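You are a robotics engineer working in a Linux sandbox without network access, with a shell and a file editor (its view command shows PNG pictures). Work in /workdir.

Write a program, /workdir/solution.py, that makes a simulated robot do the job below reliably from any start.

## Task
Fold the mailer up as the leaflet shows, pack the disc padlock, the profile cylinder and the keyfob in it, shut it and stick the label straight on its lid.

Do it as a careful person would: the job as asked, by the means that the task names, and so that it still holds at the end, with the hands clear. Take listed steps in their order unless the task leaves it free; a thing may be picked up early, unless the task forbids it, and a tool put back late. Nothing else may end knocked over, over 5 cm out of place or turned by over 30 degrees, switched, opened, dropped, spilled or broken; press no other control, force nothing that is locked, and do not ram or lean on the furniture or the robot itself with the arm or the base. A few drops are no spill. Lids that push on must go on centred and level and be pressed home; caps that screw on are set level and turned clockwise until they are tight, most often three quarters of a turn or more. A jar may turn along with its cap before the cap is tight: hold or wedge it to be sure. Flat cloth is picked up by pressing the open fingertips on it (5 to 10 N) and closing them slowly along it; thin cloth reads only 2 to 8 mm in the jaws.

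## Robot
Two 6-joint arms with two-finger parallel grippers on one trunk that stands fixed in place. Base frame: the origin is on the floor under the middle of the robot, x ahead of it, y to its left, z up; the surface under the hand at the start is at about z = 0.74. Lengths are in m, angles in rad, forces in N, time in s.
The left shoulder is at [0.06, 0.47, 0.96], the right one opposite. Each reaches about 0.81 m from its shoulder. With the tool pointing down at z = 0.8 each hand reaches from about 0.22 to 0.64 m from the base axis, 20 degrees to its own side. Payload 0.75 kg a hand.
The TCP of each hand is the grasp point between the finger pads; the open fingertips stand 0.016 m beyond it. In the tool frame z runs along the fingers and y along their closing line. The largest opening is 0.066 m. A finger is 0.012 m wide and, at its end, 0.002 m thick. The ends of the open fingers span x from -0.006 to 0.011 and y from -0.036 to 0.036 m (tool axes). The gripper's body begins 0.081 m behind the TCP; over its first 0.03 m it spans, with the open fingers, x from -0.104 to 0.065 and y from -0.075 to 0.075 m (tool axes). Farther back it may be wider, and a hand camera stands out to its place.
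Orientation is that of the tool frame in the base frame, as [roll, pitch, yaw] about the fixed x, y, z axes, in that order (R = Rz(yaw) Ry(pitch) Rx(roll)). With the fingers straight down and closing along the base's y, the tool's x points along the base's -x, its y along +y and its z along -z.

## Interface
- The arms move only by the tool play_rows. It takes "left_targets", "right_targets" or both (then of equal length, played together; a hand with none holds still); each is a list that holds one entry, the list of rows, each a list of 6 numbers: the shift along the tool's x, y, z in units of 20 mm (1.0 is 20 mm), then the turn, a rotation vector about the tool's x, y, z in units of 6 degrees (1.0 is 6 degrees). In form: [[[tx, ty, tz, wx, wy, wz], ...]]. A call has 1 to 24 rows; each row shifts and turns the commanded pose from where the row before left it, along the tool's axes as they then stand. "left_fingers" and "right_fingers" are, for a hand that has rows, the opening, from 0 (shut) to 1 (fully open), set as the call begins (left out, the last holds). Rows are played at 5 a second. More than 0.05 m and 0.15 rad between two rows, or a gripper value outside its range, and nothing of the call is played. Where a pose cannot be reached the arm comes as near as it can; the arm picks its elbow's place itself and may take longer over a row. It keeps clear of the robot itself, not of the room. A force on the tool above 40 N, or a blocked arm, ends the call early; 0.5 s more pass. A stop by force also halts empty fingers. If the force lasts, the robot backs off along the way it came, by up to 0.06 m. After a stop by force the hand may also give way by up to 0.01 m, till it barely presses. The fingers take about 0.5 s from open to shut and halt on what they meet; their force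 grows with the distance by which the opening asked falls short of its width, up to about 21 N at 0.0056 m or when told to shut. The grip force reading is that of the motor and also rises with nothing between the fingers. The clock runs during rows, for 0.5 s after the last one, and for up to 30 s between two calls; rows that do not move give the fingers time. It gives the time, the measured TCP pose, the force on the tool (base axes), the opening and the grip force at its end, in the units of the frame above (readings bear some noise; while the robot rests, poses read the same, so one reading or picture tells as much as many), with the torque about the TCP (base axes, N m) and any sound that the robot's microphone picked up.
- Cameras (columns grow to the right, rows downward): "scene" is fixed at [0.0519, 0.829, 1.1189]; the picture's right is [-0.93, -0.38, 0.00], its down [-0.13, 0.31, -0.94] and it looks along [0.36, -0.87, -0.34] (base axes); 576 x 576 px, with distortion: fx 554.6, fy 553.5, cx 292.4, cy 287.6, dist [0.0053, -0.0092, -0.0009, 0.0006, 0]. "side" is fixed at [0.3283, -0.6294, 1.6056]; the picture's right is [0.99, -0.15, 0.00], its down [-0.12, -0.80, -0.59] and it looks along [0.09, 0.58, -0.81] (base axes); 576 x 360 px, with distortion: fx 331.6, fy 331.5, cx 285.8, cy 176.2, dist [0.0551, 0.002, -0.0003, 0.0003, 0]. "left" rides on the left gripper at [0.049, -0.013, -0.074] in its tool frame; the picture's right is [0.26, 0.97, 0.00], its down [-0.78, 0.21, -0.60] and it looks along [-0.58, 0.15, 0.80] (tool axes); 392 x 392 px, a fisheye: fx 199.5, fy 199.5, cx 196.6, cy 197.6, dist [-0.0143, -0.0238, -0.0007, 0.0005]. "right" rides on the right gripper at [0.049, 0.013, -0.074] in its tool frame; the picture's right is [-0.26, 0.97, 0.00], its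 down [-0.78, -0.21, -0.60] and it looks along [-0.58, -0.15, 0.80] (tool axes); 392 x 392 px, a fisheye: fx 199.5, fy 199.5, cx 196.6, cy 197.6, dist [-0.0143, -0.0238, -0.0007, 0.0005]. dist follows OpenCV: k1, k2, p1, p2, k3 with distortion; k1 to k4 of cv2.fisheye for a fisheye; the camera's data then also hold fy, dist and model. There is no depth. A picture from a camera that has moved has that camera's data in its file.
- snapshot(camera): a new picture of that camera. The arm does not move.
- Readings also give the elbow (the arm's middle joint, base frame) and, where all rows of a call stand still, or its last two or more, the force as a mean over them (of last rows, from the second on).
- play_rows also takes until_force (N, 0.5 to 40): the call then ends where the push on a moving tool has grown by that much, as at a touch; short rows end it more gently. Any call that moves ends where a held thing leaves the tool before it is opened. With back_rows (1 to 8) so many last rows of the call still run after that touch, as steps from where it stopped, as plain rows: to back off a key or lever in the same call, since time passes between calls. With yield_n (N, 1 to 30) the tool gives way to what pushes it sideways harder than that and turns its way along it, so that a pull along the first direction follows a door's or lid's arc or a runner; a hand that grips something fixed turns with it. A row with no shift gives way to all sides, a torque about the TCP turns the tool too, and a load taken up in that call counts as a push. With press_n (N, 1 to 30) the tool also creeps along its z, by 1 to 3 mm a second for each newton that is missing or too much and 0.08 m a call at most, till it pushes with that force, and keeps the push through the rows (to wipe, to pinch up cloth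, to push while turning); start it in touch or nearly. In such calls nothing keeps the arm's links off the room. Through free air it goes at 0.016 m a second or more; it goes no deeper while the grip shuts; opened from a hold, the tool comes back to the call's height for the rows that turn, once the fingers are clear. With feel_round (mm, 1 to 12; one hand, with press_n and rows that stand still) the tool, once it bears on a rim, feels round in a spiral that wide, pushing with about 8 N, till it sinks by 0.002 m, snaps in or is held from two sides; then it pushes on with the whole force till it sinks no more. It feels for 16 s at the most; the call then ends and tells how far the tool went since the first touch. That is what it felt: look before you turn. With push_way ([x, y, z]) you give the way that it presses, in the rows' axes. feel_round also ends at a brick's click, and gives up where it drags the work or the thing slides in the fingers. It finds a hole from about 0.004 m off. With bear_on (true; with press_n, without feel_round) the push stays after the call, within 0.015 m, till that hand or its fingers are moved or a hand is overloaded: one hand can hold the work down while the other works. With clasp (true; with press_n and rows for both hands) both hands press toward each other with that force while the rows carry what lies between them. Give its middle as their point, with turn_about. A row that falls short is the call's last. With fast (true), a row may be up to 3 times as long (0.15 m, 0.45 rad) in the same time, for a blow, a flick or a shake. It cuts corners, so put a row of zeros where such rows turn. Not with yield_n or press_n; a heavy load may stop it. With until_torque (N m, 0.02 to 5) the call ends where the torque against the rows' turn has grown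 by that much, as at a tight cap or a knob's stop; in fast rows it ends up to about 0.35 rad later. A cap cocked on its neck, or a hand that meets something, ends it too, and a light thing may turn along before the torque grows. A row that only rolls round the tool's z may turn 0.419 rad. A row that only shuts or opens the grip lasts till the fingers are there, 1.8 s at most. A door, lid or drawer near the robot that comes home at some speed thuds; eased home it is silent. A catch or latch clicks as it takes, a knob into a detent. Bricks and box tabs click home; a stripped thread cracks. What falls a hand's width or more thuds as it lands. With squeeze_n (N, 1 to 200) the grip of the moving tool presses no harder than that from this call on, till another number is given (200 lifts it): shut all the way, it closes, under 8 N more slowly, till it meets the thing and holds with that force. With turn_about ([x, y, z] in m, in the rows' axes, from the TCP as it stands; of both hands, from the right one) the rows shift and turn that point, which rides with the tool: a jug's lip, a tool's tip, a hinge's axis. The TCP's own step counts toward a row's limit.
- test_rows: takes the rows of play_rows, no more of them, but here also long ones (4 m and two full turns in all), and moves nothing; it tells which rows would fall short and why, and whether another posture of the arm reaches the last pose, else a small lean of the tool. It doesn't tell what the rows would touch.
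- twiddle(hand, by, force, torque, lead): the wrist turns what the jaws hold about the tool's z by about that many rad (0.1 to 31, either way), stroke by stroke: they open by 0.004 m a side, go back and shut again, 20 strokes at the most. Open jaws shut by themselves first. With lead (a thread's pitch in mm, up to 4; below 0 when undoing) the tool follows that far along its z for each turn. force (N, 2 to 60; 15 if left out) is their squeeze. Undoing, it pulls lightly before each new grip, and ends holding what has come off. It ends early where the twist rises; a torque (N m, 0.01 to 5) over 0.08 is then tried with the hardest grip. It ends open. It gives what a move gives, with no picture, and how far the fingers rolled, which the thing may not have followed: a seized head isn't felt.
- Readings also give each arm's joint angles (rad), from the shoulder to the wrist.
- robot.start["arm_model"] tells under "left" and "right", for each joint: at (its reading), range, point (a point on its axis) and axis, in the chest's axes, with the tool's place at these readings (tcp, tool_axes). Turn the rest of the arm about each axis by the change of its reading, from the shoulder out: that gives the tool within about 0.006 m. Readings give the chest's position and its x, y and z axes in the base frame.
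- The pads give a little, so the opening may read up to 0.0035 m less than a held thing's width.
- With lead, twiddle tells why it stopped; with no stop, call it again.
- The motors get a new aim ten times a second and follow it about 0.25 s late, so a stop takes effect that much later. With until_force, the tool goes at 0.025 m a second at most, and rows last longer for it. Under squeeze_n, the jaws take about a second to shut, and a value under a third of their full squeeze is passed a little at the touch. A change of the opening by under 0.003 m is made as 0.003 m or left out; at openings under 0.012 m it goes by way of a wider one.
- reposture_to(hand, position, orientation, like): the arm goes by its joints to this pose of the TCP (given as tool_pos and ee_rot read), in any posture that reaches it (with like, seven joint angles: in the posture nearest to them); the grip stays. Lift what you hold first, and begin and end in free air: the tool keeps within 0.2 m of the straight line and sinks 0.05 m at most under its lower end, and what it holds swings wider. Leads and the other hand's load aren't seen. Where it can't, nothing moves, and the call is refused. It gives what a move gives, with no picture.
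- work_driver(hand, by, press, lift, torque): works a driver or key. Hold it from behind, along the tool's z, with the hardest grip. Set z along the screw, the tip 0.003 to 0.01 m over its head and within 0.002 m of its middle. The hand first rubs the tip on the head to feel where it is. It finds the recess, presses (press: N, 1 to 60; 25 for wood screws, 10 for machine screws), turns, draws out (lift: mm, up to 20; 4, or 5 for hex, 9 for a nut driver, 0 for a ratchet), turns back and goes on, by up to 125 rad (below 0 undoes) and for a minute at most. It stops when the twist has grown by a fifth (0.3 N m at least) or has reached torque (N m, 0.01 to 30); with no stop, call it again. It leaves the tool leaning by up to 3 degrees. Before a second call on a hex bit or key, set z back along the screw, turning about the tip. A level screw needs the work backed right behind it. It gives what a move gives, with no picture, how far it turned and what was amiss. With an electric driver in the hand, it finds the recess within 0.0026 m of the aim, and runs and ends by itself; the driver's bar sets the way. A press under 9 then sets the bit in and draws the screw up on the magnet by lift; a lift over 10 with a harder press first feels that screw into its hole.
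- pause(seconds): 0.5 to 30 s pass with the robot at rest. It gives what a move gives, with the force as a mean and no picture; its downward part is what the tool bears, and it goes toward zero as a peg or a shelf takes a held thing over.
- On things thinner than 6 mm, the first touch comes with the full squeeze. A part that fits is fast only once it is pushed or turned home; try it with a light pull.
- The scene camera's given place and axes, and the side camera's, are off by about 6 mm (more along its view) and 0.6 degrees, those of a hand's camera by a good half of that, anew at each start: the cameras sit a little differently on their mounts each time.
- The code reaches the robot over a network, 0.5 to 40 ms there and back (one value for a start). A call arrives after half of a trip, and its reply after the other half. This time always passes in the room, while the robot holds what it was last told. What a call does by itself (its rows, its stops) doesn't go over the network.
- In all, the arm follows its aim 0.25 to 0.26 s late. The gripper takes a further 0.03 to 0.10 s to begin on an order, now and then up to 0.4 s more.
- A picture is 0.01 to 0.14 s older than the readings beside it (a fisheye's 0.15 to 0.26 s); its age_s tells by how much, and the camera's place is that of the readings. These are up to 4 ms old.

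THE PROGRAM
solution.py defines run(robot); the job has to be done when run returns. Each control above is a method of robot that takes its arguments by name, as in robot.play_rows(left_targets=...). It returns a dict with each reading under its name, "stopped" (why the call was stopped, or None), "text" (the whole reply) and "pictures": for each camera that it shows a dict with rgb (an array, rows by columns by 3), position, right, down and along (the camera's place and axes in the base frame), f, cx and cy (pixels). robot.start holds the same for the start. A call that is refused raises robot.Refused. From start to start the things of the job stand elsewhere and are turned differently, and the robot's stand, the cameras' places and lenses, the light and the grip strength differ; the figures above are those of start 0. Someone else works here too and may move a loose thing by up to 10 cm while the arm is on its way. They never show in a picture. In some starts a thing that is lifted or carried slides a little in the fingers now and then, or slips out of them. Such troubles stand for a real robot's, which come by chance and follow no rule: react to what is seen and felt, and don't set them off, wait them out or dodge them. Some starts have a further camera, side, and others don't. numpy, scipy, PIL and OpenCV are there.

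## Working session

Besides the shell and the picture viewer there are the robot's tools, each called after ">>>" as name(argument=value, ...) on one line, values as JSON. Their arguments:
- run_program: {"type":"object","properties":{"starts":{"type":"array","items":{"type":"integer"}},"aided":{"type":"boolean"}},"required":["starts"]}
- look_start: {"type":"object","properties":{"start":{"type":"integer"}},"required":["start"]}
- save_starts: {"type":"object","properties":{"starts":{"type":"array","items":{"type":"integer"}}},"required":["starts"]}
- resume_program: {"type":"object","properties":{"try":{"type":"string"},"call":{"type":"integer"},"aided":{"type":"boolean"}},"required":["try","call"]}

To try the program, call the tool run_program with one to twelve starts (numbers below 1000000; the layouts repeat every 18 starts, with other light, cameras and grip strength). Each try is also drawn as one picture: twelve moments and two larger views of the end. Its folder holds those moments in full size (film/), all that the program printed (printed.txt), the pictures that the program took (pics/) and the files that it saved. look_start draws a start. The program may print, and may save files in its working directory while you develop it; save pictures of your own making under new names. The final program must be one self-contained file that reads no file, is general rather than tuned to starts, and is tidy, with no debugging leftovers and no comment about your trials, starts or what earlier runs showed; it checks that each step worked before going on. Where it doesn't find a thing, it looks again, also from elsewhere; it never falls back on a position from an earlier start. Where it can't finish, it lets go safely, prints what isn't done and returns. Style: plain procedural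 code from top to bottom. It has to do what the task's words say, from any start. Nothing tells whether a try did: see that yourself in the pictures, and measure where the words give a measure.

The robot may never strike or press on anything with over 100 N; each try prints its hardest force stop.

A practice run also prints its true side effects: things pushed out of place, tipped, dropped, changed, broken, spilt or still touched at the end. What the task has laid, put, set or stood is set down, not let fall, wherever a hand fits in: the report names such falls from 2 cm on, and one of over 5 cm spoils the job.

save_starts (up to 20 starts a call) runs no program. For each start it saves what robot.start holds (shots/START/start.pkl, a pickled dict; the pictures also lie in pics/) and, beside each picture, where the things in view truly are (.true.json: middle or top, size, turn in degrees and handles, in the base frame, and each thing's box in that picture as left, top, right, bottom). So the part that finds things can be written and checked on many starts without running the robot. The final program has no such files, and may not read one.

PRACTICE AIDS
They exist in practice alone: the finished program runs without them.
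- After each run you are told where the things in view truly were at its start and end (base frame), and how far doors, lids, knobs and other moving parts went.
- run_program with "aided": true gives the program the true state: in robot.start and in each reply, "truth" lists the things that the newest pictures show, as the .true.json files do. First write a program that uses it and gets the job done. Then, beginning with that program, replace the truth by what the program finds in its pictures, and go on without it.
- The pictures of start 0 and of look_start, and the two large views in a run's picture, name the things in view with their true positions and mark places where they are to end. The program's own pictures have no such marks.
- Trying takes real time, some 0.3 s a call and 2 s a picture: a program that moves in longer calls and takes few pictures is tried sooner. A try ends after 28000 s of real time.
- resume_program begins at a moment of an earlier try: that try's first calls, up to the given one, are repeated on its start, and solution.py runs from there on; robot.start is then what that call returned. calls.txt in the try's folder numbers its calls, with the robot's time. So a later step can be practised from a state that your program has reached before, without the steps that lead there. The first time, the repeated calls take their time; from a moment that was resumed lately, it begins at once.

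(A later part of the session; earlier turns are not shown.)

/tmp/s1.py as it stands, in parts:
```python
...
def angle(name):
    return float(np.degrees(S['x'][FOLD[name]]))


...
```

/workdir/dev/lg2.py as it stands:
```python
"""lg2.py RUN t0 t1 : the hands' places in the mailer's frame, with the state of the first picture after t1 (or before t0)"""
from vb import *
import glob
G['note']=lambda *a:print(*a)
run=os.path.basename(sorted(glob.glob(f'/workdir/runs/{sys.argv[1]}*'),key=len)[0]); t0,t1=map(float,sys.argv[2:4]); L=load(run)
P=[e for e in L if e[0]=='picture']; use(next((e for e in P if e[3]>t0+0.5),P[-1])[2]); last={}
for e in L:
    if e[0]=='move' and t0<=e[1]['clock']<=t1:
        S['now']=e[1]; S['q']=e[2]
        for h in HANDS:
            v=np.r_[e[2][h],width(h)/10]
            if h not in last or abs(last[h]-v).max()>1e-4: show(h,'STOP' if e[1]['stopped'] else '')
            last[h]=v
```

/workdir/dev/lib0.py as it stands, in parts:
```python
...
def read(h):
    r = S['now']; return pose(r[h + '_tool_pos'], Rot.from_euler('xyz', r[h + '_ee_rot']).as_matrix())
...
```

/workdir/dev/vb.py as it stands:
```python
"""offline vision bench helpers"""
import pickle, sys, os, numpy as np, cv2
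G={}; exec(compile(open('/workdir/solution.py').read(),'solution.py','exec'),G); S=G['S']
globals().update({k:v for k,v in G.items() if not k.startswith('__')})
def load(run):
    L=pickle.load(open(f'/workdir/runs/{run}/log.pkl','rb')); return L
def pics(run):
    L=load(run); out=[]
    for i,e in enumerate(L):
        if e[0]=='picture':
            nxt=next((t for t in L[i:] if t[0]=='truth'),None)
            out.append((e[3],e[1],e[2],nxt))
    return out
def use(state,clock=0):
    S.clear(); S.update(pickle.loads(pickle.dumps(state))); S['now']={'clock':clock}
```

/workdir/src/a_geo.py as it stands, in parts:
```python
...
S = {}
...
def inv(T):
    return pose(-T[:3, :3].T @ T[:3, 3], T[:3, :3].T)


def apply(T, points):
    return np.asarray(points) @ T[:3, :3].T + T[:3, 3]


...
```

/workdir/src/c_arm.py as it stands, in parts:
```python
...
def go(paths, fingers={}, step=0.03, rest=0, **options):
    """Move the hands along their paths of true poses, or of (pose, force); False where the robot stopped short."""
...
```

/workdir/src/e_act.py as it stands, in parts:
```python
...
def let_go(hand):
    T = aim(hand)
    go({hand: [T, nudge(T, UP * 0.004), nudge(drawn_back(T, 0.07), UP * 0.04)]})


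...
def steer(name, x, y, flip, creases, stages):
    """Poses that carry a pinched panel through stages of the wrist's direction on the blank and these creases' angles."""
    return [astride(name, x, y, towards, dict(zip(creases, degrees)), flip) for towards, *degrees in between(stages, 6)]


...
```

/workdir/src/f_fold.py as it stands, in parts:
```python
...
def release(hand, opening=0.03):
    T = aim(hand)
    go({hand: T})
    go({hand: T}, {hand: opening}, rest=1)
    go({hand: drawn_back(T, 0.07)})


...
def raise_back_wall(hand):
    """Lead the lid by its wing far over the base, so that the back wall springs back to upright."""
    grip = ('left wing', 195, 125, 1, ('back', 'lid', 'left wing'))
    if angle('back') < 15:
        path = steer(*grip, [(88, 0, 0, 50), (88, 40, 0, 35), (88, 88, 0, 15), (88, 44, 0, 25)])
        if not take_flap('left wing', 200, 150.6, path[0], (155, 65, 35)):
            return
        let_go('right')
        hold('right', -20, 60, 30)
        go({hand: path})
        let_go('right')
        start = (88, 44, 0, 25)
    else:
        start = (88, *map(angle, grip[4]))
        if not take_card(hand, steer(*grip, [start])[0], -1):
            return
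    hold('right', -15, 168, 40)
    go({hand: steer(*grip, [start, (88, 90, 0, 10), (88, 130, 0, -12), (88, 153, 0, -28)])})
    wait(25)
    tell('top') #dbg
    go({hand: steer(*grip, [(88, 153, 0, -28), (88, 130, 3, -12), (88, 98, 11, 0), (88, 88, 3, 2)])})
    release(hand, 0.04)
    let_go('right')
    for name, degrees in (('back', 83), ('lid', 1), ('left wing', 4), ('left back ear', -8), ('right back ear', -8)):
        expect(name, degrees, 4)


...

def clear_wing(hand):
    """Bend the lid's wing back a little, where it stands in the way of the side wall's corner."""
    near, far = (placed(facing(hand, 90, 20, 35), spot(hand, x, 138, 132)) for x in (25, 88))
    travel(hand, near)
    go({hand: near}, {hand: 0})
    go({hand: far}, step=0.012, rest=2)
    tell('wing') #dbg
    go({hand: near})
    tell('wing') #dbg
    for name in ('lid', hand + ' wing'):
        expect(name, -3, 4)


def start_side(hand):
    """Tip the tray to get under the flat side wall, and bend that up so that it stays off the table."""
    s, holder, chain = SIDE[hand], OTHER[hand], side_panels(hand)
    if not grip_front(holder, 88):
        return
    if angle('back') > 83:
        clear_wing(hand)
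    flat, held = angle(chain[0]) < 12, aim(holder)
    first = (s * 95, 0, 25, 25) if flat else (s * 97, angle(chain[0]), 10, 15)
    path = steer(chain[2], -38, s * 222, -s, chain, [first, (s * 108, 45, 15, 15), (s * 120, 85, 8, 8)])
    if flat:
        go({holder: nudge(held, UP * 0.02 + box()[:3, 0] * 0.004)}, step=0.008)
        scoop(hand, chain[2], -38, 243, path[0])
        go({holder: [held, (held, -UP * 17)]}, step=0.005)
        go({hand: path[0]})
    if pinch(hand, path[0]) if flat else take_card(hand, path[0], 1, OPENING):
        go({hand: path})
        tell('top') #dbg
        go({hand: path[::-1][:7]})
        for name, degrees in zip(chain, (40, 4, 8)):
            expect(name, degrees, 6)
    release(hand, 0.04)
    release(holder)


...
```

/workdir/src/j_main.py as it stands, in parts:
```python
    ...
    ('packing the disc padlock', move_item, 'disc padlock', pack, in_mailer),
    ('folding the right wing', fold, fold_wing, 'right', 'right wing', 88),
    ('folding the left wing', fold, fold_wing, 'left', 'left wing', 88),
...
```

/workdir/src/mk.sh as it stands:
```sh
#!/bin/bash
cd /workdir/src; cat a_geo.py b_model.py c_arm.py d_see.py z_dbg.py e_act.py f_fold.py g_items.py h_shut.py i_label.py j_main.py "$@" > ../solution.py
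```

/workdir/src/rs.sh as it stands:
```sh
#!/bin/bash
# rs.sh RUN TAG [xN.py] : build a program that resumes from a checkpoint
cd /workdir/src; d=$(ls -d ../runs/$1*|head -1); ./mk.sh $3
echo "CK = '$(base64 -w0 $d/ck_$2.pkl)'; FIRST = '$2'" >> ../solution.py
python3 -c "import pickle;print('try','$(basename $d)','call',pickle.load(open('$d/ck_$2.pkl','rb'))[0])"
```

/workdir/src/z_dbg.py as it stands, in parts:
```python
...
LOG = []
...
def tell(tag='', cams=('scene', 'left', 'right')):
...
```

```bash
cd /workdir/src; cat z_dbg.py fake.py; cat ../dev/nt.sh; ls ../runs | tail -30
```

```text
import pickle
np.set_printoptions(precision=4, suppress=True, linewidth=200)
LOG = []
def state(): return {k: pickle.loads(pickle.dumps(v)) for k, v in S.items() if k not in ('robot', 'now')}
WORST = {}
def cloud(parts):
    t = np.linspace(0, 1, 5)[:, None, None, None]
    return np.concatenate([np.unique((p[:, None] * t + p[None] * (1 - t)).reshape(-1, 3).round(4), axis=0) for p in parts])
def panel_distance(name, frame, points):
    p = apply(inv(frame), points); p = p[abs(p[:, 2]) < 0.03]
    if not len(p): return 0.03
    o = PANELS[name][3]; e = np.roll(o, -1, 0) - o; d = p[:, None, :2] - o
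    t = np.clip((d * e).sum(2) / (e * e).sum(1), 0, 1)
    d = np.where(inside(o, p[:, :2]), 0, np.linalg.norm(d - t[..., None] * e, axis=2).min(1))
    return np.hypot(d, p[:, 2]).min() - 0.0015
def clearances(hand, T, opening=None):
    from scipy.spatial import cKDTree
    if 'palm' not in CACHE: CACHE['palm'] = cloud(PALM)
    def fingers(w):
        k = round(w, 3)
        if k not in CACHE: CACHE[k] = cloud(finger_parts(w))
        return CACHE[k]
    f = fingers(width(hand) if opening is None else opening)
    palm = apply(T, CACHE['palm']); allp = np.r_[palm, apply(T, f)]
    key = ('tree', S['q'][OTHER[hand]].tobytes())
    if key not in CACHE: CACHE[key] = cKDTree(apply(aim(OTHER[hand]), np.r_[CACHE['palm'], fingers(width(OTHER[hand]))]))
    out = {'table': palm[:, 2].min() - TABLE, 'slab': np.maximum(allp[:, 0] - 0.18, allp[:, 2] - 0.833).min(),
           'other': CACHE[key].query(allp[::3], distance_upper_bound=0.05)[0].min() - 0.008,
           'feeder': feeder_distance(allp)}
    tips = np.r_[palm, apply(T, f[f[:, 2] < -0.012])]
    frames = _panel_frames()
    for name in NAMES:
        n = name
        while n and n not in MOVING: n = PANELS[n][0]
        if n or abs(frames[name][2, 2]) > 0.99 and frames[name][2, 3] < TABLE + 0.01: continue
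        out[name] = panel_distance(name, frames[name], tips)
    return out
def feeder_distance(p):
    p = apply(inv(CACHE['feeder']), p)
    a = np.maximum(abs(p - [0.026, 0, -0.04]) - [0.056, 0.052, 0.04], -1); b = np.maximum(abs(p - [0, 0, 0]) - [0.057, 0.038, 0.001], -1)
    d = lambda a: (np.linalg.norm(np.maximum(a, 0), axis=1) + np.minimum(a.max(1), 0)).min()
    return min(d(a), d(b))
CACHE = {}
MOVING = set()
_panel_frames, _expect = panel_frames, expect
def panel_frames(changed={}):
    MOVING.update(changed); return _panel_frames(changed)
def expect(name, degrees, spread):
    MOVING.discard(name); _expect(name, degrees, spread)
def warn(*a):
    key = (a[0], a[1], S['now']['clock'] // 20)
    if key not in CACHE and CACHE.get('n', 0) < 40: print('  ', S['now']['clock'], *a); CACHE['n'] = CACHE.get('n', 0) + 1
    CACHE[key] = 1
def trace(what, *a):
    if what == 'reach':
        hand, T, q, miss = a
        lim = S['arm'][hand]['range']
        at = np.round(apply(inv(box()) @ T, TIP) * 1000)
        if miss > 0.002: warn('UNREACHABLE', hand, at, round(miss, 4), np.round(q, 2))
        elif (np.minimum(q - lim[:, 0], lim[:, 1] - q) < 0.07).any() or abs(q - S['q'][hand]).max() > 0.45: warn('NEAR LIMIT/JUMP', hand, at, np.round(q, 2), np.round(q - S['q'][hand], 2))
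        elif q[2] < 0.3: warn('STRETCHED', hand, at, np.round(q, 2))
        elif abs(q[4]) < 0.15: warn('SINGULAR', hand, at, np.round(q, 2))
        for k, v in (clearances(hand, T) if 'FAKE' in globals() else {}).items():
            if v < WORST.get((hand, k), (9,))[0]: WORST[hand, k] = (v, np.round(apply(inv(box()) @ T, TIP) * 1000))
    elif what == 'repose' and 'FAKE' in globals():
        hand, q = a
        for t in np.linspace(0, 1, 16):
            T = true_pose(hand, S['q'][hand] + t * (q - S['q'][hand]))
            for k, v in clearances(hand, T).items():
                if v < 0.014: warn('REPOSE ' + k, hand, round(v * 1000), np.round(apply(inv(box()) @ T, TIP) * 1000))
    elif what == 'played':
        for (hand, k), (v, at) in WORST.items():
            if v < (0.02 if k == "table" else 0.012 if k == "feeder" else 0.008): warn('CLOSE ' + k, hand, round(v * 1000), at)
        WORST.clear()
        r = S['now']
        extra = [l for l in r['text'].split('\n') if l and not l.startswith(('clock', 'left_', 'right_', 'chest', 'left joints', 'right joints', 'stops so far', 'stopped in'))]
        extra = [l for l in extra if 'click' not in l]
        if extra or r['stopped']: (print if 'FAKE' in globals() or 'LOUD' in globals() else note)('   !', r['clock'], r['stopped'], extra)
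        LOG.append(('move', {k: v for k, v in r.items() if k not in ('pictures', 'truth')}, {h: S['q'][h].copy() for h in HANDS}))
    elif what == 'picture':
        LOG.append(('picture', a[0], state(), S['now']['clock']))
    elif what == 'fit':
        picture, uv, seen, fits, on_card, mask, wobble = a
        im = cv2.resize(picture['rgb'][:, :, ::-1], None, fx=2, fy=2)
        im[cv2.resize(mask, None, fx=2, fy=2) == 0] //= 2
        for u, f, c in zip(uv[seen], fits[seen], on_card[seen]): cv2.circle(im, (int(u[0] * 2 + 1), int(u[1] * 2 + 1)), 1, ((255, 200, 0) if c else (0, 255, 0)) if f else ((255, 0, 255) if c else (0, 0, 255)), -1)
        S['nfit'] = S.get('nfit', 0) + 1
        cv2.imwrite('fit%03d.jpg' % S['nfit'], im); S['wobble'] = wobble
    elif what == 'share':
        note('share', a[0], round(float(a[1]), 2), 'fit%03d' % S.get('nfit', 0), np.round(S['x'][PLACE], 3), brief(a[2]), '%d/%d' % (sum(a[3]), len(a[3])))
        if a[1] < 0.65 and not a[2]: print('  poor', S['now']['clock'], a[0], round(float(a[1]), 2), 'fit%03d' % S.get('nfit', 0))
    elif what == 'folds':
        k = int(np.argmax(a[1])); note('folds', a[0][k], a[1][k])
        if a[1][k] > 15: print('  other folds', S['now']['clock'], a[0][k], a[1][k])
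    elif what == 'survey': note('survey', {k: np.round(v, 3) for k, v in a[0].items()})
    elif what == 'pick': note('pick', a[0], round(float(a[1]), 2), np.round(a[2], 3), np.round(S['items'][a[0]], 3), a[3])
    elif what == 'packed': note('packed', a[0], round(float(a[1]), 2), np.round(apply(inv(box()), [*S['items'][a[0]][:2], TABLE]) * 1000))
    elif what == 'label': note('label', np.round(a[0][:3] * 1000, 1), np.round(np.degrees(a[0][3:]), 1), round(float(a[1]), 2))
NOTES = []
def note(*a):
    NOTES.append('%5d ' % S['now']['clock'] + ' '.join(map(str, a)))
    if 'FAKE' not in globals(): open('notes.txt', 'w').write('\n'.join(NOTES) + '\n')
    if 'LOUD' in globals(): print(NOTES[-1])
def check(name, fits=[0]):
    note('est', name, '%d/%d' % (sum(fits), len(fits)), brief({n: angle(n) for n in NAMES})); tell('   ', ('scene', 'left', 'right'))
def tell_label(tag):
    if 'truth' not in S['robot'].start or 'FAKE' in globals(): return
    t = {x['name']: x for cam in ('scene', 'left') for x in S['robot'].snapshot(camera=cam).get('truth', [])}
    if 'label' in t and 'mailer' in t:
        B, x = pose(t['mailer']['centre'], rot('z', t['mailer']['yaw'] + 90)), t['label']
        note(tag, 'label', (apply(inv(B), x['centre']) * 1000).round(), x['yaw'] - t['mailer']['yaw'], x['foot_top_z'])
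def summary():
    note('end'); print('time', S['now']['clock'], 'retries', [m for m in RETRY])
RETRY = []
def restore():
    if 'CK' not in globals():
        S['robot'] = Counted(S['robot']); return 0
    resume(S['robot']); return int(FIRST)
def dump(): pickle.dump(LOG, open('log.pkl', 'wb'))
def short(n): return n[7:].replace('front wall', 'front').replace('back wall', 'back').replace('tuck flap', 'tuck').replace('lid wing', 'wing')
def brief(A): return ' '.join('%s=%d' % (n if ' ' not in n else ''.join(w[0] for w in n.split()).upper(), round(A[n])) for n in NAMES if n in A and abs(A[n]) > 1.5)
def tell(tag='', cams=('scene', 'left', 'right')):
    t = {}
    if 'truth' not in S['robot'].start: return
    for cam in cams:
        r = S['robot'].snapshot(camera=cam); t.update({x['name']: x for x in r.get('truth', [])})
    m = t.get('mailer', {}); S['truth'] = t
    A = {short(n): v['now'] for n, v in t.items() if 'moves' in v and short(n) in FOLD}
    if 'centre' in m:
        B = pose(m['centre'], rot('z', m['yaw'] + 90))
        for wall, sg in (('back', 1), ('front', -1)):
            for n, v in t.items():
                if wall not in A and n.endswith(wall + ' ear'):
                    c = apply(inv(B), v['centre']) * 1000; e = np.radians(v['now'])
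                    A[wall] = np.degrees(np.arctan2(c[2], sg * c[0] - 61.5) - np.arctan2(29.2 * np.sin(e), 34.5))
    LOG.append(('truth', A, m, S['now']['clock']))
    off = '' if not m else '(%d %d %d tilt %d)' % (*np.round((np.array(m['centre'][:2]) - S['x'][PLACE][:2]) * 1000), round(m['yaw'] + 90 - np.degrees(S['x'][PLACE][2])), m['tilt'])
    note('TRUE', tag, off, brief(A))
    return A
def true_place(things):
    t = {x['name']: x for x in things}; c = np.array(t['mailer']['centre'])
    return c[0], c[1], np.radians(t['mailer']['yaw'] + 90)
def show(hand, tag=''):
    D = gap(aim(hand), where(hand)); r = S['now']
    note(tag, hand[0], '%d: %.0f %.0f %.1f err %.1f %.1f %.1f F %d %d %d w %.1f' % (r['clock'], *apply(inv(box()) @ where(hand), TIP) * 1000, *D[:3] * 1000, *r[hand + '_ft_force'], width(hand) * 1000))




class Counted:
    def __init__(self, robot, n=0): self.robot, self.n, self.start, self.Refused = robot, n, robot.start, robot.Refused
    def __getattr__(self, name):
        def call(**a):
            r = getattr(self.robot, name)(**a); self.n += 1; return r
        return call
def mark(tag):
    note('== step', tag, STEPS[int(tag)][0] if tag.isdigit() else '')
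    if 'FAKE' in globals(): return print('== step', tag)
    pickle.dump((S['robot'].n, state()), open('ck_%s.pkl' % tag, 'wb')); dump()
def resume(robot):
    MOVING.clear()
    import base64
    n, s = pickle.loads(base64.b64decode(CK)); S.update(s); S.setdefault('clicks', 0); S['robot'] = Counted(robot, 0); S['now'] = dict(robot.start); S['robot'].n = n
    if 'FAKE' in globals(): robot.out(); S['now'] = robot.out()


"""Offline dry run: perfect arms, no vision.  usage: fake.py START"""
import sys, pickle, numpy as np
from scipy.spatial.transform import Rotation
sys.path.insert(0,'/workdir/dev'); import util
G={}; exec(compile(open('/workdir/solution.py').read(),'solution.py','exec'),G); S=G['S']
k=int(sys.argv[1]); start=pickle.load(open(f'/workdir/shots/{k}/start.pkl','rb')); th=util.truth(k); start['truth']=list(th.values())
class R:
    class Refused(Exception): pass
    def __init__(s): s.start=start; s.now=dict(start); s.now['clock']=0; s.calls=0; s.sq=200
    def out(s):
        s.calls+=1
        for h in G['HANDS']:
            q=S['q'][h]; T=G['forward'](h,q)[0]
            s.now[h+'_tool_pos']=T[:3,3]; s.now[h+'_ee_rot']=Rotation.from_matrix(T[:3,:3]).as_euler('xyz'); s.now[h+'_joint angles']=np.insert(q,2,0)
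        s.now.update(stopped=None,text='click click' if s.sq==18 else ''); return dict(s.now)
    def play_rows(s,**a):
        s.sq=a.get('squeeze_n',s.sq)
        for h in G['HANDS']:
            if h+'_fingers' in a: s.now[h+'_gripper_width']=max(0.002,a[h+'_fingers']*0.066)
            tip=G['apply'](G['inv'](G['box']())@G['aim'](h),G['TIP'])*1000
            if a.get(h+'_fingers')==0 and abs(abs(tip[1])-100)<5 and tip[2]<30 and abs(tip[0]+28)<5: s.now[h+'_gripper_width']=0.009
            for n,(w,_,_) in G['ITEMS'].items():
                if h=='left' and a.get('left_fingers')==0 and n in S.get('items',{}) and S['items'][n] and np.linalg.norm(G['apply'](G['aim'](h),G['TIP'])-[*S['items'][n][:2],0.745])<0.015: s.now['left_gripper_width']=w
        s.now['clock']=round(s.now['clock']+0.5+0.2*len(a.get('left_targets',a.get('right_targets'))[0]),1); return s.out()
    def reposture_to(s,hand,position,orientation,like):
        T=G['pose'](position,Rotation.from_euler('xyz',orientation).as_matrix())
        S['q'][hand]=G['inverse'](hand,T,np.delete(like,2))[0]; return s.out()
    def pause(s,seconds): s.now['clock']+=seconds; return s.out()
    def snapshot(s,camera): return dict(s.now,truth=start["truth"])
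G['FAKE']=True
G['picture_of']=lambda hand:{'hand':hand,'fits':dict.fromkeys(G['NAMES'],np.ones(9))}
G['fit_mount']=lambda *a:None
G['fit_mailer']=lambda *a,**k:1.0
G['search_mailer']=lambda *a:S['x'].__setitem__(G['PLACE'],G['true_place'](start['truth']))
G['search_folds']=G['dump']=G['tell']=G['show']=G['check']=lambda *a,**k:None
L=G['CACHE']['feeder']=G['pose'](th['label']['centre'],G['rot']('z',th['label']['yaw']+90))
G['white_patches']=lambda *a:[L]
G['fit_label']=lambda p,T,*a:(T,1)
def find(n,p,centre,half):
    if half<0.1: return (1,*centre,0)
    return (1,*(S['items'].get(n) or (*th[n]['centre'][:2],np.radians(th[n]['yaw']+90*(n[0]=='d')))))
G['find_item']=find
if sys.argv[2:]: G['LAST']=int(sys.argv[2])
r=R(); G['run'](r); print('calls',r.calls,'time',r.now['clock'])
#!/bin/bash
# short notes of the last (or given) run
d=${1:+$(ls -d /workdir/runs/$1*|head -1)/}; d=${d:-$(ls -d /workdir/runs/*/|tail -1)}
grep -v " share \| est " ${d}notes.txt | sed -E 's/ (LBE|LFE|RBE|RFE|LW|RW|lid)=-?[0-9]+//g; s/ tilt 0//; s/ +/ /g; s/ [lr] [0-9]+:/:/; s/TRUE //' | cut -c1-120
077_start4
077_start5
077_start6
077_start7
077_start8
078_start6
079_start6
080_start6
081_start6
082_start6
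083_start6
084_start0
084_start10
084_start5
084_start7
084_start8
084_start9
085_start11
085_start12
085_start13
085_start14
085_start15
085_start16
085_start17
085_start19
085_start20
085_start22
085_start24
085_start3
086_start19
```

```bash
cd /workdir/runs; for d in 084_* 085_*; do echo "== $d"; awk '/== step 3 /,/== step 4 /' $d/notes.txt | grep TRUE | cut -c1-150; awk '/== step 11 /,/== step 12 /' $d/notes.txt | grep TRUE | tail -1| cut -c1-170; awk '/== step 12 /,/== step 13 /' $d/notes.txt | grep "TRUE top\|!" | cut -c1-170; done 2>&1 | sed -E 's/ (LBE|LFE|RBE|RFE|LOW|LWT|LIW|front)=-?[0-9]+//g; s/ tilt 0//; s/ +/ /g'
```

```text
== 084_start0
 260 TRUE top (4 2 0) back=145 LW=-26
 289 TRUE (4 -1 0) back=83 LW=5
 833 TRUE pressed (6 0 0) back=91 lid=3
 867 TRUE top (15 15 7 tilt 4) ROW=52 RWT=12 RIW=22 RW=2
 919 TRUE top (4 0 0 tilt 2) ROW=82 RWT=7 RIW=12
== 084_start10
 236 TRUE top (-1 3 0) back=143 LW=-27 RWT=2
 264 TRUE (0 2 0) back=83 LW=4
 791 TRUE pressed (0 4 0) back=91 lid=2 LW=4
 825 TRUE top (0 6 0 tilt 4) ROW=82 RWT=6 RIW=13 RW=4
== 084_start5
 235 TRUE top (-3 -1 0) back=144 LW=-26
 264 TRUE (-3 -3 0) back=84 LW=5
 792 TRUE pressed (-2 -2 0) back=91 LW=4
 825 TRUE top (1 -1 2 tilt 7) ROW=85 RWT=6 RIW=10
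== 084_start7
 260 TRUE top (3 -2 0) back=145 LW=-26
 289 TRUE (3 -2 0) back=84 LW=5
 829 TRUE pressed (4 -3 -1) back=90 lid=4 LW=4
 863 TRUE top (17 7 8 tilt 6) back=93 ROW=53 RWT=13 RIW=22
== 084_start8
 259 TRUE top (1 -4 -1) back=143 LW=-27
 287 TRUE (1 -5 -1) back=83 LW=5
 819 TRUE pressed (2 -5 -1) back=91 lid=2 LW=4
 853 TRUE top (4 -1 1 tilt 5) ROW=83 RWT=6 RIW=12
== 084_start9
 262 TRUE top (-1 1 0) back=146 LW=-26
 292 TRUE (1 -1 0) back=84 LW=5
 840 TRUE pressed (1 -1 0) back=91 LW=-2
 874 TRUE top (-2 1 -1) ROW=82 RWT=9 RIW=11
== 085_start11
 268 TRUE top (-3 4 0) back=146 LW=-27
 297 TRUE (-3 2 1) back=84 LW=2
 825 TRUE pressed (-3 4 1) back=90 lid=2 LW=2
 858 TRUE top (-2 6 1 tilt 3) ROW=83 RWT=6 RIW=12 RW=2
== 085_start12
 273 TRUE top (-5 2 0) back=145 LW=-27
 302 TRUE (-3 4 0) back=85 LW=2
 839 TRUE pressed (-2 5 0) back=91 lid=3 LW=2
 872 TRUE top (-2 7 1 tilt 3) ROW=85 RWT=5 RIW=11
== 085_start13
 268 TRUE top (2 2 0) back=143 LW=-27
 296 TRUE (2 -1 0) back=84 LW=2
 830 TRUE pressed (3 -1 0) back=90 lid=3 LW=2
 863 TRUE top (13 9 7 tilt 4) back=92 ROW=53 RWT=13 RIW=22 RW=17
== 085_start14
 238 TRUE top (4 3 0) back=147 LW=-27
 267 TRUE (6 2 1) back=83 LW=2
 794 TRUE pressed (6 3 0) back=91 lid=2 LW=2
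 828 TRUE top (4 4 0 tilt 3) ROW=84 RWT=7 RIW=11
== 085_start15
 289 TRUE top (2 2 2) back=146 LW=-27
 317 TRUE (3 0 0) back=85
 852 TRUE pressed (5 0 0) back=91
 886 TRUE top (2 1 0 tilt 3) ROW=85 RWT=4 RIW=12
== 085_start16
 297 TRUE top (-1 4 0) back=144 LW=-26
 325 TRUE (2 2 0) back=84 LW=2
 852 TRUE pressed (2 3 0) back=91 lid=2 LW=2
 886 TRUE top (1 5 1 tilt 4) ROW=83 RWT=6 RIW=12
== 085_start17
 246 TRUE top (-3 0 1) back=144 LW=-26
 275 TRUE (-1 -1 0) back=84
 814 TRUE pressed (-1 0 0) lid=3 LW=-2
 848 TRUE top (9 17 7 tilt 4) ROW=52 RWT=13 RIW=21 RW=3
 900 TRUE top (-1 2 1 tilt 3) ROW=84 RWT=7 RIW=11
== 085_start19
 273 TRUE top (6 -1 -1) back=143 LW=-27
 302 TRUE (8 0 0) back=85 LW=3
 839 TRUE pressed (8 0 0) back=90 lid=4 LW=3
 873 TRUE top (17 13 7 tilt 4) ROW=51 RWT=14 RIW=23 RW=3
 927 TRUE top (18 11 6 tilt 4) ROW=52 RWT=14 RIW=23 RW=15
 979 TRUE top (6 2 0 tilt 4) ROW=82 RWT=8 RIW=12
== 085_start20
 260 TRUE top (-6 1 0) back=142 LW=-26
 288 TRUE (-4 1 0) back=84
 836 TRUE pressed (-3 1 0) back=91 lid=3 LW=-2
 870 TRUE top (6 16 7 tilt 4) ROW=52 RWT=13 RIW=23 RW=14
 922 TRUE top (-4 4 1 tilt 3) ROW=81 RWT=8 RIW=13 RW=5
== 085_start22
 221 TRUE top (-3 3 0) back=144 LW=-26
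 250 TRUE (-4 0 0) back=84 LW=2
 1099 TRUE (-3 0 0) back=92 LW=-3
== 085_start24
 266 TRUE top (0 1 0) back=146 LW=-27
 296 TRUE (2 1 0) back=84 LW=2
 827 TRUE pressed (2 0 0) back=90 lid=2 LW=2
 860 TRUE top (0 -1 0 tilt 2) ROW=85 RWT=6 RIW=10
== 085_start3
 295 TRUE top (-2 4 0) back=145 LW=-26
 323 TRUE (-1 2 0) back=85 LW=2
 851 TRUE pressed (-1 4 0) back=91 LW=-2
 885 TRUE top (-5 3 0 tilt 2) ROW=85 RWT=6 RIW=11
```

```bash
cd /workdir/src; ls -la old; cat ../dev/tr.py; grep -n "98, 11\|88, 98" -r old | head
```

```text
total 164
drwxr-xr-x 2 agent agent  4096 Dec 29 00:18 .
drwxr-xr-x 3 agent agent  4096 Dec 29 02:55 ..
-rw-r--r-- 1 agent agent  1616 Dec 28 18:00 a_geo.py
-rw-r--r-- 1 agent agent  3424 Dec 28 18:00 b_model.py
-rw-r--r-- 1 agent agent  8771 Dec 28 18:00 c_arm.py
-rw-r--r-- 1 agent agent 12832 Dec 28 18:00 d_see.py
-rw-r--r-- 1 agent agent  7578 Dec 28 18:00 e_act.py
-rw-r--r-- 1 agent agent  7978 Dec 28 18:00 f_fold.py
-rw-r--r-- 1 agent agent 10701 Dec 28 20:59 f_fold_v3.py
-rw-r--r-- 1 agent agent  2591 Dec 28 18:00 fake.py
-rw-r--r-- 1 agent agent  8289 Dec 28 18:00 g_items.py
-rw-r--r-- 1 agent agent  2873 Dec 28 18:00 h_shut.py
-rw-r--r-- 1 agent agent  4194 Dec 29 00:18 h_shut_v1.py
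-rw-r--r-- 1 agent agent  3420 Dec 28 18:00 i_label.py
-rw-r--r-- 1 agent agent  1303 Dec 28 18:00 x10.py
-rw-r--r-- 1 agent agent   728 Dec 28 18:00 x11.py
-rw-r--r-- 1 agent agent  1507 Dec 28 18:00 x12.py
-rw-r--r-- 1 agent agent  1456 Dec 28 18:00 x13.py
-rw-r--r-- 1 agent agent   948 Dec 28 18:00 x14.py
-rw-r--r-- 1 agent agent   266 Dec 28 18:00 x15.py
-rw-r--r-- 1 agent agent  2288 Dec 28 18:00 x16.py
-rw-r--r-- 1 agent agent   647 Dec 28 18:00 x17.py
-rw-r--r-- 1 agent agent   876 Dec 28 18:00 x6.py
-rw-r--r-- 1 agent agent  1023 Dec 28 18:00 x7.py
-rw-r--r-- 1 agent agent  1685 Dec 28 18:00 x8.py
-rw-r--r-- 1 agent agent  1765 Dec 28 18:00 x9.py
-rw-r--r-- 1 agent agent  1835 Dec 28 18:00 x_cal.py
-rw-r--r-- 1 agent agent  7364 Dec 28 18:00 z_dbg.py
import pickle,sys,glob
d=glob.glob('/workdir/runs/'+sys.argv[1]+'*')[0]; t0,t1=map(float,sys.argv[2:4]); names=sys.argv[4].split(',')
for e in pickle.load(open(d+'/log.pkl','rb')):
    if e[0]=='truth' and t0<=e[3]<=t1: print(' ',int(e[3]),' '.join('%s=%.1f'%(n,e[1][n]) for n in names if n in e[1]))
old/f_fold.py:32:    go({'left': steer(*grip, [(88, 153, 0, -28), (88, 130, 3, -12), (88, 98, 18, 0), (88, 88, 8, 5)])})
old/f_fold_v3.py:55:    go({hand: steer(*grip, [(88, 153, 0, -28), (88, 130, 3, -12), (88, 98, 18, 0), (88, 88, 8, 5)])})
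```

```bash
cd /workdir/dev; for r in 085_start19 085_start15 084_start7; do echo $r; python3 tr.py $r 200 880 'back,lid,left wing,right wing' | awk '{printf "%s | ", $0} END {print ""}' | sed 's/left wing/LW/g; s/right wing/RW/g; s/  */ /g'; done; grep "== step" ../runs/085_start19/notes.txt | head -14
```

```text
085_start19
 273 back=142.5 LW=-26.8 RW=0.1 | 302 back=84.8 LW=2.9 RW=0.1 | 391 back=76.4 LW=2.9 RW=0.1 | 446 back=77.6 LW=2.8 RW=0.1 | 534 back=75.8 | 562 LW=2.8 RW=0.1 | 612 LW=2.8 RW=0.1 | 661 LW=2.8 RW=0.1 | 695 back=77.7 LW=2.8 | 721 LW=2.8 RW=0.1 | 755 back=77.1 LW=2.8 | 775 back=91.0 RW=0.1 | 794 back=91.1 RW=0.1 | 796 back=92.0 RW=0.1 | 803 back=92.0 RW=0.1 | 825 LW=2.7 RW=0.1 | 839 back=90.1 lid=4.5 LW=2.7 RW=0.1 | 873 RW=2.9 | 
085_start15
 289 back=145.6 LW=-27.1 RW=0.1 | 317 back=85.2 LW=1.1 RW=0.1 | 406 back=75.4 LW=1.1 RW=0.1 | 460 back=76.6 LW=1.1 RW=0.1 | 548 back=74.5 | 576 LW=1.1 RW=0.1 | 626 LW=1.1 RW=0.1 | 676 LW=1.1 RW=0.1 | 709 back=77.6 LW=1.0 | 735 LW=1.0 RW=0.1 | 769 back=76.3 LW=1.0 | 790 back=89.8 RW=0.1 | 808 back=91.6 RW=0.1 | 811 back=90.8 RW=0.1 | 817 back=89.9 RW=0.1 | 839 LW=1.0 RW=0.1 | 852 back=91.1 lid=1.3 LW=1.0 RW=0.1 | 
084_start7
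 260 back=145.3 LW=-26.2 RW=0.1 | 289 back=84.4 LW=4.8 RW=0.1 | 376 back=73.9 LW=4.6 RW=0.1 | 432 back=75.8 LW=4.6 RW=0.1 | 520 back=74.4 | 548 LW=4.5 RW=0.1 | 597 LW=4.5 RW=0.1 | 647 LW=4.5 RW=0.1 | 681 back=78.4 LW=4.5 | 707 LW=4.5 RW=0.1 | 742 back=76.0 LW=4.4 | 763 back=89.8 RW=0.1 | 781 back=90.8 RW=0.1 | 784 back=89.0 RW=0.1 | 786 back=89.0 RW=0.1 | 793 back=89.0 RW=0.1 | 815 LW=4.4 RW=0.1 | 829 back=90.3 lid=3.9 LW=4.4 RW=0.1 | 863 back=92.6 | 
    0 == step 0 finding the blank
   36 == step 1 clearing room to fold
  114 == step 2 squaring the blank up
  169 == step 3 raising the back wall
  302 == step 4 sliding the blank forward
  335 == step 5 folding the left back ear
  391 == step 6 folding the right back ear
  446 == step 7 raising the front wall
  562 == step 8 folding the left front ear
  612 == step 9 folding the right front ear
  661 == step 10 lifting the left side
  721 == step 11 rolling the left side in
  839 == step 12 lifting the right side
 1004 == step 13 rolling the right side in
```

```bash
cd /workdir/src; python3 - <<'E'
import re
s=open('f_fold.py').read()
a=s.index('def clear_wing'); b=s.index('def start_side')
s=s[:a]+s[b:]
s=s.replace("""    if angle('back') > 83:
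        clear_wing(hand)
""","")
s=s.replace("[(88, 153, 0, -28), (88, 130, 3, -12), (88, 98, 11, 0), (88, 88, 3, 2)]","[(88, 153, 0, -28), (88, 130, 0, -12), (88, 100, -5, 0), (88, 88, -13, 2)]")
s=s.replace("(('back', 83), ('lid', 1), ('left wing', 4),","(('back', 83), ('lid', -2), ('left wing', 2),")
s=s.replace("    release(hand, 0.04)\n    let_go('right')\n    for name, degrees in (('back', 83)","    tell('back') #dbg\n    release(hand, 0.04)\n    let_go('right')\n    for name, degrees in (('back', 83)")
open('f_fold.py','w').write(s)
s=open('z_dbg.py').read()
s=s.replace("""    LOG.append(('truth', A, m, S['now']['clock']))
""","""        for n, v in t.items():
            if 'lid' not in A and 'back' in A and n.endswith('lid wing') and not m['tilt'] > 1:
                c = apply(inv(B), v['centre']) * 1000; e = np.radians(v['now']); b = np.radians(A['back'])
                A['lid'] = np.degrees(np.arctan2(c[2] - 67.1 * np.sin(b), c[0] - 61.5 - 67.1 * np.cos(b)) - np.arctan2(29.3 * np.sin(e), 58.6) - b)
    LOG.append(('truth', A, m, S['now']['clock']))
""")
open('z_dbg.py','w').write(s)
E
python3 - <<'E'
import json,glob
t=json.load(open(glob.glob('/workdir/shots/0/pics/*scene*.true.json')[0]))
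t=t if isinstance(t,list) else t.get('things',t)
for x in t:
    if 'wing' in x['name'] or x['name'] in('mailer',) or 'lid' in x['name']: print(x)
E
echo "LAST = 6" > x32.py; ./mk.sh; python3 fake.py 1 14 2>&1 | cut -c1-150 | head -60
```

```text
{'name': 'mailer', 'centre': [0.303, -0.057, 0.741], 'size': [0.206, 0.123, 0.003], 'yaw': -99.0, 'tilt': 0, 'foot_top_z': [0.74, 0.743], 'box': [296, 297, 408, 350]}
{'name': 'mailer right lid wing', 'centre': [0.472, -0.201, 0.741], 'handles': [[0.481, -0.228, 0.741]], 'moves': 'turns', 'axis': [-0.99, 0.15, 0.0], 'pivot': [0.474, -0.176, 0.741], 'now': 0.0, 'shut_open': [90.0, 0.0], 'box': [271, 279, 317, 293]}
== step 0
== step 1
== step 2
== step 3
== step 4
== step 5
== step 6
== step 7
   228.4 CLOSE table left 20 [-76. 129.  44.]
== step 8
== step 9
== step 10
== step 11
== step 12
== step 13
time 521.0 retries []
calls 622 time 521.0
```

```bash
cd /workdir/src; python3 - <<'E'
s=open('z_dbg.py').read()
a=s.index("        for wall, sg in (('back', 1)"); b=s.index("    LOG.append(('truth', A, m")
s=s[:a]+"""        def slope(end, sg):
            for n, v in t.items():
                if n.endswith(end) and 'axis' in v:
                    a = B[:3, :3].T @ v['axis'] * (1 if 'left' in n else -1) * sg
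                    return np.degrees(np.arctan2(a[2], sg * a[0]))
        for wall, end, sg in (('back', 'back ear', 1), ('front', 'front ear', -1), ('lid', 'lid wing', 1)):
            if wall not in A and slope(end, sg) is not None and (wall != 'lid' or 'back' in A):
                A[wall] = slope(end, sg) - (A['back'] if wall == 'lid' else 0)
"""+s[b:]
open('z_dbg.py','w').write(s)
E
python3 - <<'E'
import json,glob
for f in glob.glob('/workdir/shots/0/pics/*.true.json'):
  t=json.load(open(f))
  t=t if isinstance(t,list) else t.get('things',t)
  for x in t:
    if 'axis' in x: print(x['name'],x['axis'],x['pivot'])
  print()
E
./rs.sh 085_start19 3 x32.py
```

```text
mailer right outer wall [-0.99, 0.15, 0.0] [0.287, -0.159, 0.741]
mailer right back ear [-0.99, 0.15, 0.0] [0.383, -0.17, 0.741]
mailer back wall [-0.15, -0.99, 0.0] [0.364, -0.066, 0.741]
mailer right wall top [-0.99, 0.15, 0.0] [0.277, -0.225, 0.741]
mailer left inner wall [0.99, -0.15, 0.0] [0.33, 0.118, 0.741]
mailer right front ear [-0.99, 0.15, 0.0] [0.193, -0.141, 0.741]
mailer front wall [0.15, 0.99, 0.0] [0.242, -0.048, 0.741]
mailer right inner wall [-0.99, 0.15, 0.0] [0.276, -0.232, 0.741]
mailer left wall top [0.99, -0.15, 0.0] [0.329, 0.111, 0.741]
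mailer right lid wing [-0.99, 0.15, 0.0] [0.474, -0.176, 0.741]

mailer right outer wall [-0.99, 0.15, 0.0] [0.287, -0.159, 0.741]
mailer right back ear [-0.99, 0.15, 0.0] [0.383, -0.17, 0.741]
mailer back wall [-0.15, -0.99, 0.0] [0.364, -0.066, 0.741]
mailer right wall top [-0.99, 0.15, 0.0] [0.277, -0.225, 0.741]
mailer left inner wall [0.99, -0.15, 0.0] [0.33, 0.118, 0.741]
mailer right front ear [-0.99, 0.15, 0.0] [0.193, -0.141, 0.741]
mailer front wall [0.15, 0.99, 0.0] [0.242, -0.048, 0.741]
mailer right inner wall [-0.99, 0.15, 0.0] [0.276, -0.232, 0.741]
mailer left wall top [0.99, -0.15, 0.0] [0.329, 0.111, 0.741]
mailer right lid wing [-0.99, 0.15, 0.0] [0.474, -0.176, 0.741]

mailer right outer wall [-0.99, 0.15, 0.0] [0.287, -0.159, 0.741]
mailer right back ear [-0.99, 0.15, 0.0] [0.383, -0.17, 0.741]
mailer back wall [-0.15, -0.99, 0.0] [0.364, -0.066, 0.741]
mailer right wall top [-0.99, 0.15, 0.0] [0.277, -0.225, 0.741]
mailer left inner wall [0.99, -0.15, 0.0] [0.33, 0.118, 0.741]
mailer right front ear [-0.99, 0.15, 0.0] [0.193, -0.141, 0.741]
mailer front wall [0.15, 0.99, 0.0] [0.242, -0.048, 0.741]
mailer right inner wall [-0.99, 0.15, 0.0] [0.276, -0.232, 0.741]
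mailer left wall top [0.99, -0.15, 0.0] [0.329, 0.111, 0.741]
mailer right lid wing [-0.99, 0.15, 0.0] [0.474, -0.176, 0.741]

mailer right outer wall [-0.99, 0.15, 0.0] [0.287, -0.159, 0.741]
mailer right back ear [-0.99, 0.15, 0.0] [0.383, -0.17, 0.741]
mailer back wall [-0.15, -0.99, 0.0] [0.364, -0.066, 0.741]
mailer right wall top [-0.99, 0.15, 0.0] [0.277, -0.225, 0.741]
mailer left inner wall [0.99, -0.15, 0.0] [0.33, 0.118, 0.741]
mailer right front ear [-0.99, 0.15, 0.0] [0.193, -0.141, 0.741]
mailer front wall [0.15, 0.99, 0.0] [0.242, -0.048, 0.741]
mailer right inner wall [-0.99, 0.15, 0.0] [0.276, -0.232, 0.741]
mailer left wall top [0.99, -0.15, 0.0] [0.329, 0.111, 0.741]
mailer right lid wing [-0.99, 0.15, 0.0] [0.474, -0.176, 0.741]

try 085_start19 call 120
```

>>> resume_program(try="085_start19", call=120, aided=true)

```text
start 19: the program ran to its end; ended at 399 s after 152 calls; force stops 0; side effects: none; picture: runs/087_start19/film.png
truly, at the start (base frame, m): mailer middle [0.328, 0.007, 0.741], turned -119.0 degrees; disc padlock middle [0.646, 0.17, 0.749], turned 54.0 degrees; mailer inside top [0.332, 0.005, 0.743], turned -119.0 degrees; profile cylinder middle [0.367, 0.352, 0.748], turned 133.0 degrees; keyfob middle [0.605, 0.354, 0.748], turned -87.0 degrees; label middle [0.628, -0.393, 0.815], turned -56.0 degrees; mailer back wall middle [0.412, -0.039, 0.741], turned to -0.0 degrees (shut 90.0, open 0.0); mailer right back ear middle [0.35, -0.15, 0.741], turned to 0.0 degrees (shut 90.0, open 0.0); mailer right outer wall middle [0.263, -0.114, 0.741], turned to 0.0 degrees (shut 90.0, open 0.0); mailer right wall top middle [0.245, -0.146, 0.741], turned to 0.0 degrees (shut 90.0, open 0.0); mailer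 right lid wing middle [0.439, -0.186, 0.741], turned to 0.0 degrees (shut 90.0, open 0.0); mailer lid middle [0.494, -0.083, 0.741], turned to -0.0 degrees (shut 90.0, open 0.0); mailer front wall middle [0.245, 0.052, 0.741], turned to 0.0 degrees (shut 90.0, open 0.0); mailer right inner wall middle [0.228, -0.178, 0.741], turned to 0.0 degrees (shut 90.0, open 0.0); mailer right front ear middle [0.185, -0.061, 0.741], turned to -0.0 degrees (shut 90.0, open 0.0); mailer left inner wall middle [0.429, 0.191, 0.741], turned to 0.0 degrees (shut 90.0, open 0.0)
truly, at the end (base frame, m): mailer middle [0.404, 0.089, 0.742], turned -90.0 degrees; disc padlock middle [0.463, 0.487, 0.765], turned 101.0 degrees; mailer inside top [0.408, 0.089, 0.743], turned -90.0 degrees; profile cylinder middle [0.467, 0.48, 0.748], turned 180.0 degrees; keyfob middle [0.605, 0.354, 0.748], turned -87.0 degrees; label middle [0.628, -0.393, 0.815], turned -56.0 degrees; mailer left lid wing middle [0.492, 0.206, 0.866], turned to 3.6 degrees (shut 90.0, open 0.0); mailer right lid wing middle [0.493, -0.028, 0.866], turned to 0.1 degrees (shut 90.0, open 0.0); mailer tuck flap middle [0.51, 0.089, 0.954], turned to 0.0 degrees (shut 90.0, open 0.0); mailer lid middle [0.493, 0.089, 0.865], turned to 3.6 degrees (shut 90.0, open 0.0); mailer left back ear middle [0.447, 0.188, 0.779], turned to 92.1 degrees (shut 90.0, open 0.0); mailer right back ear middle [0.477, -0.038, 0.772], turned to -7.6 degrees (shut 90.0, open 0.0); mailer left wall top middle [0.404, 0.263, 0.742], turned to -0.0 degrees (shut 90.0, open 0.0); mailer left inner wall middle [0.405, 0.299, 0.742], turned to 0.1 degrees (shut 90.0, open 0.0); mailer left outer wall middle [0.404, 0.226, 0.742], turned to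 0.0 degrees (shut 90.0, open 0.0); mailer right inner wall middle [0.404, -0.121, 0.742], turned to 0.1 degrees (shut 90.0, open 0.0)
truly, parts that move: mailer back wall turns from 90 (shut) to 0 (open) degrees: -0 at the start, -0 to 80.3 on the way, 75.8 at the end; mailer right back ear turns from 90 (shut) to 0 (open) degrees: 0 at the start, -18.5 to 0.4 on the way, -7.6 at the end; mailer right outer wall turns from 90 (shut) to 0 (open) degrees: 0 at the start, -0.2 to 0.4 on the way, -0 at the end; mailer right wall top turns from 90 (shut) to 0 (open) degrees: 0 at the start, -0.1 to 0.6 on the way, 0.5 at the end; mailer right lid wing turns from 90 (shut) to 0 (open) degrees: 0 at the start, 0 to 0.2 on the way, 0.1 at the end; mailer lid turns from 90 (shut) to 0 (open) degrees: -0 at the start, -2.6 to 3.6 on the way, 3.6 at the end; mailer front wall turns from 90 (shut) to 0 (open) degrees: 0 at the start, 0 to 0 on the way, 0 at the end; mailer right inner wall turns from 90 (shut) to 0 (open) degrees: 0 at the start, 0 to 0.1 on the way, 0.1 at the end
time 399.1 retries []
```

```bash
cd /workdir/dev; python3 tr.py 087_start19 200 880 'back,lid,left wing,right wing'; python3 lg2.py 087_start19 268 295 | head -40
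```

```text
  273 back=143.9 lid=13.8 left wing=-26.7 right wing=0.1
  278 back=82.0 lid=-2.6 left wing=3.6 right wing=0.1
  303 back=80.3 lid=2.8 left wing=3.6 right wing=0.1
  391 back=75.5 lid=4.0 left wing=3.6 right wing=0.1
 l 278: 84 126 135.5 err 3.9 1.0 2.3 F -1 0 7 w 2.2
 r 278: -14 -164 5.5 err 1.1 -0.5 -0.9 F -3 -3 22 w 50.0
 l 280: 84 126 134.3 err 4.2 1.1 1.3 F 1 0 2 w 40.2
 l 281: 80 194 135.3 err 2.1 -1.4 -0.7 F 4 -1 -8 w 40.2
 r 284: -14 -209 98.5 err 0.9 0.2 -1.6 F 5 5 -5 w 49.7
 l 286: 76 195 318.6 err -1.1 0.9 93.6 F 1 0 -4 w 40.2
 l 287: 82 196 414.1 err 6.2 1.0 96.0 F 1 -1 -4 w 40.2
 l 288: 89 197 511.7 err 6.7 0.6 98.0 F 1 0 -3 w 40.2
 l 291: -23 202 328.6 err -108.9 -16.5 -165.6 F -4 4 -5 w 40.2
 l 292: -23 202 220.7 err -0.5 0.2 -107.9 F 0 0 2 w 40.2
 l 293: -26 201 109.7 err -2.4 -1.1 -111.0 F 0 0 3 w 40.2
 l 295: -26 201 108.4 err -1.3 1.0 -1.7 F 6 -5 -1 w 65.9
```

```bash
cd /workdir/src; python3 - <<'E'
s=open('f_fold.py').read()
s=s.replace("(88, 100, -5, 0), (88, 88, -13, 2)])})\n    tell('back') #dbg\n","(88, 100, -5, 0), (88, 72, -24, 2)])}, rest=2)\n    tell('back') #dbg\n    go({hand: steer(*grip, [(88, 72, -24, 2), (88, 80, -6, 2)])})\n    tell('back') #dbg\n")
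open('f_fold.py','w').write(s)
E
./mk.sh; python3 fake.py 1 5 2>&1 | cut -c1-150 | head -60;  ./rs.sh 085_start19 3 x32.py
```

```text
== step 0
== step 1
== step 2
== step 3
== step 4
time 173.4 retries []
calls 182 time 173.4
try 085_start19 call 120
```

>>> resume_program(try="085_start19", call=120, aided=true)

```text
start 19: the program ran to its end; ended at 403 s after 157 calls; force stops 0; side effects: none; picture: runs/088_start19/film.png
truly, at the start (base frame, m): mailer middle [0.328, 0.007, 0.741], turned -119.0 degrees; disc padlock middle [0.646, 0.17, 0.749], turned 54.0 degrees; mailer inside top [0.332, 0.005, 0.743], turned -119.0 degrees; profile cylinder middle [0.367, 0.352, 0.748], turned 133.0 degrees; keyfob middle [0.605, 0.354, 0.748], turned -87.0 degrees; label middle [0.628, -0.393, 0.815], turned -56.0 degrees; mailer back wall middle [0.412, -0.039, 0.741], turned to -0.0 degrees (shut 90.0, open 0.0); mailer right back ear middle [0.35, -0.15, 0.741], turned to 0.0 degrees (shut 90.0, open 0.0); mailer right outer wall middle [0.263, -0.114, 0.741], turned to 0.0 degrees (shut 90.0, open 0.0); mailer right wall top middle [0.245, -0.146, 0.741], turned to 0.0 degrees (shut 90.0, open 0.0); mailer right lid wing middle [0.439, -0.186, 0.741], turned to 0.0 degrees (shut 90.0, open 0.0); mailer lid middle [0.494, -0.083, 0.741], turned to -0.0 degrees (shut 90.0, open 0.0); mailer front wall middle [0.245, 0.052, 0.741], turned to 0.0 degrees (shut 90.0, open 0.0); mailer right inner wall middle [0.228, -0.178, 0.741], turned to 0.0 degrees (shut 90.0, open 0.0); mailer right front ear middle [0.185, -0.061, 0.741], turned to -0.0 degrees (shut 90.0, open 0.0); mailer left inner wall middle [0.429, 0.191, 0.741], turned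 to 0.0 degrees (shut 90.0, open 0.0)
truly, at the end (base frame, m): mailer middle [0.404, 0.088, 0.742], turned -91.0 degrees; disc padlock middle [0.463, 0.487, 0.765], turned 101.0 degrees; mailer inside top [0.408, 0.088, 0.743], turned -91.0 degrees; profile cylinder middle [0.467, 0.48, 0.748], turned 180.0 degrees; keyfob middle [0.605, 0.354, 0.748], turned -87.0 degrees; label middle [0.628, -0.393, 0.815], turned -56.0 degrees; mailer left lid wing middle [0.498, 0.205, 0.865], turned to 2.8 degrees (shut 90.0, open 0.0); mailer right lid wing middle [0.497, -0.029, 0.865], turned to 0.1 degrees (shut 90.0, open 0.0); mailer tuck flap middle [0.52, 0.087, 0.951], turned to 0.0 degrees (shut 90.0, open 0.0); mailer lid middle [0.498, 0.088, 0.864], turned to 0.2 degrees (shut 90.0, open 0.0); mailer left back ear middle [0.448, 0.187, 0.78], turned to 91.9 degrees (shut 90.0, open 0.0); mailer right back ear middle [0.476, -0.039, 0.772], turned to -8.2 degrees (shut 90.0, open 0.0); mailer left inner wall middle [0.406, 0.299, 0.742], turned to 0.0 degrees (shut 90.0, open 0.0); mailer left wall top middle [0.405, 0.262, 0.742], turned to -0.0 degrees (shut 90.0, open 0.0); mailer left outer wall middle [0.405, 0.225, 0.742], turned to 0.0 degrees (shut 90.0, open 0.0); mailer right inner wall middle [0.402, -0.122, 0.742], turned to 0.1 degrees (shut 90.0, open 0.0)
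truly, parts that move: mailer back wall turns from 90 (shut) to 0 (open) degrees: -0 at the start, -0 to 75.5 on the way, 75.2 at the end; mailer right back ear turns from 90 (shut) to 0 (open) degrees: 0 at the start, -19.4 to 0.3 on the way, -8.2 at the end; mailer right outer wall turns from 90 (shut) to 0 (open) degrees: 0 at the start, -0.1 to 0.3 on the way, -0 at the end; mailer right wall top turns from 90 (shut) to 0 (open) degrees: 0 at the start, -0.1 to 1.1 on the way, 0.5 at the end; mailer right lid wing turns from 90 (shut) to 0 (open) degrees: 0 at the start, 0 to 0.1 on the way, 0.1 at the end; mailer lid turns from 90 (shut) to 0 (open) degrees: -0 at the start, -9.3 to 3.7 on the way, 0.2 at the end; mailer front wall turns from 90 (shut) to 0 (open) degrees: 0 at the start, 0 to 0 on the way, 0 at the end; mailer right inner wall turns from 90 (shut) to 0 (open) degrees: 0 at the start, 0 to 0.1 on the way, 0.1 at the end
time 403.1 retries []
```

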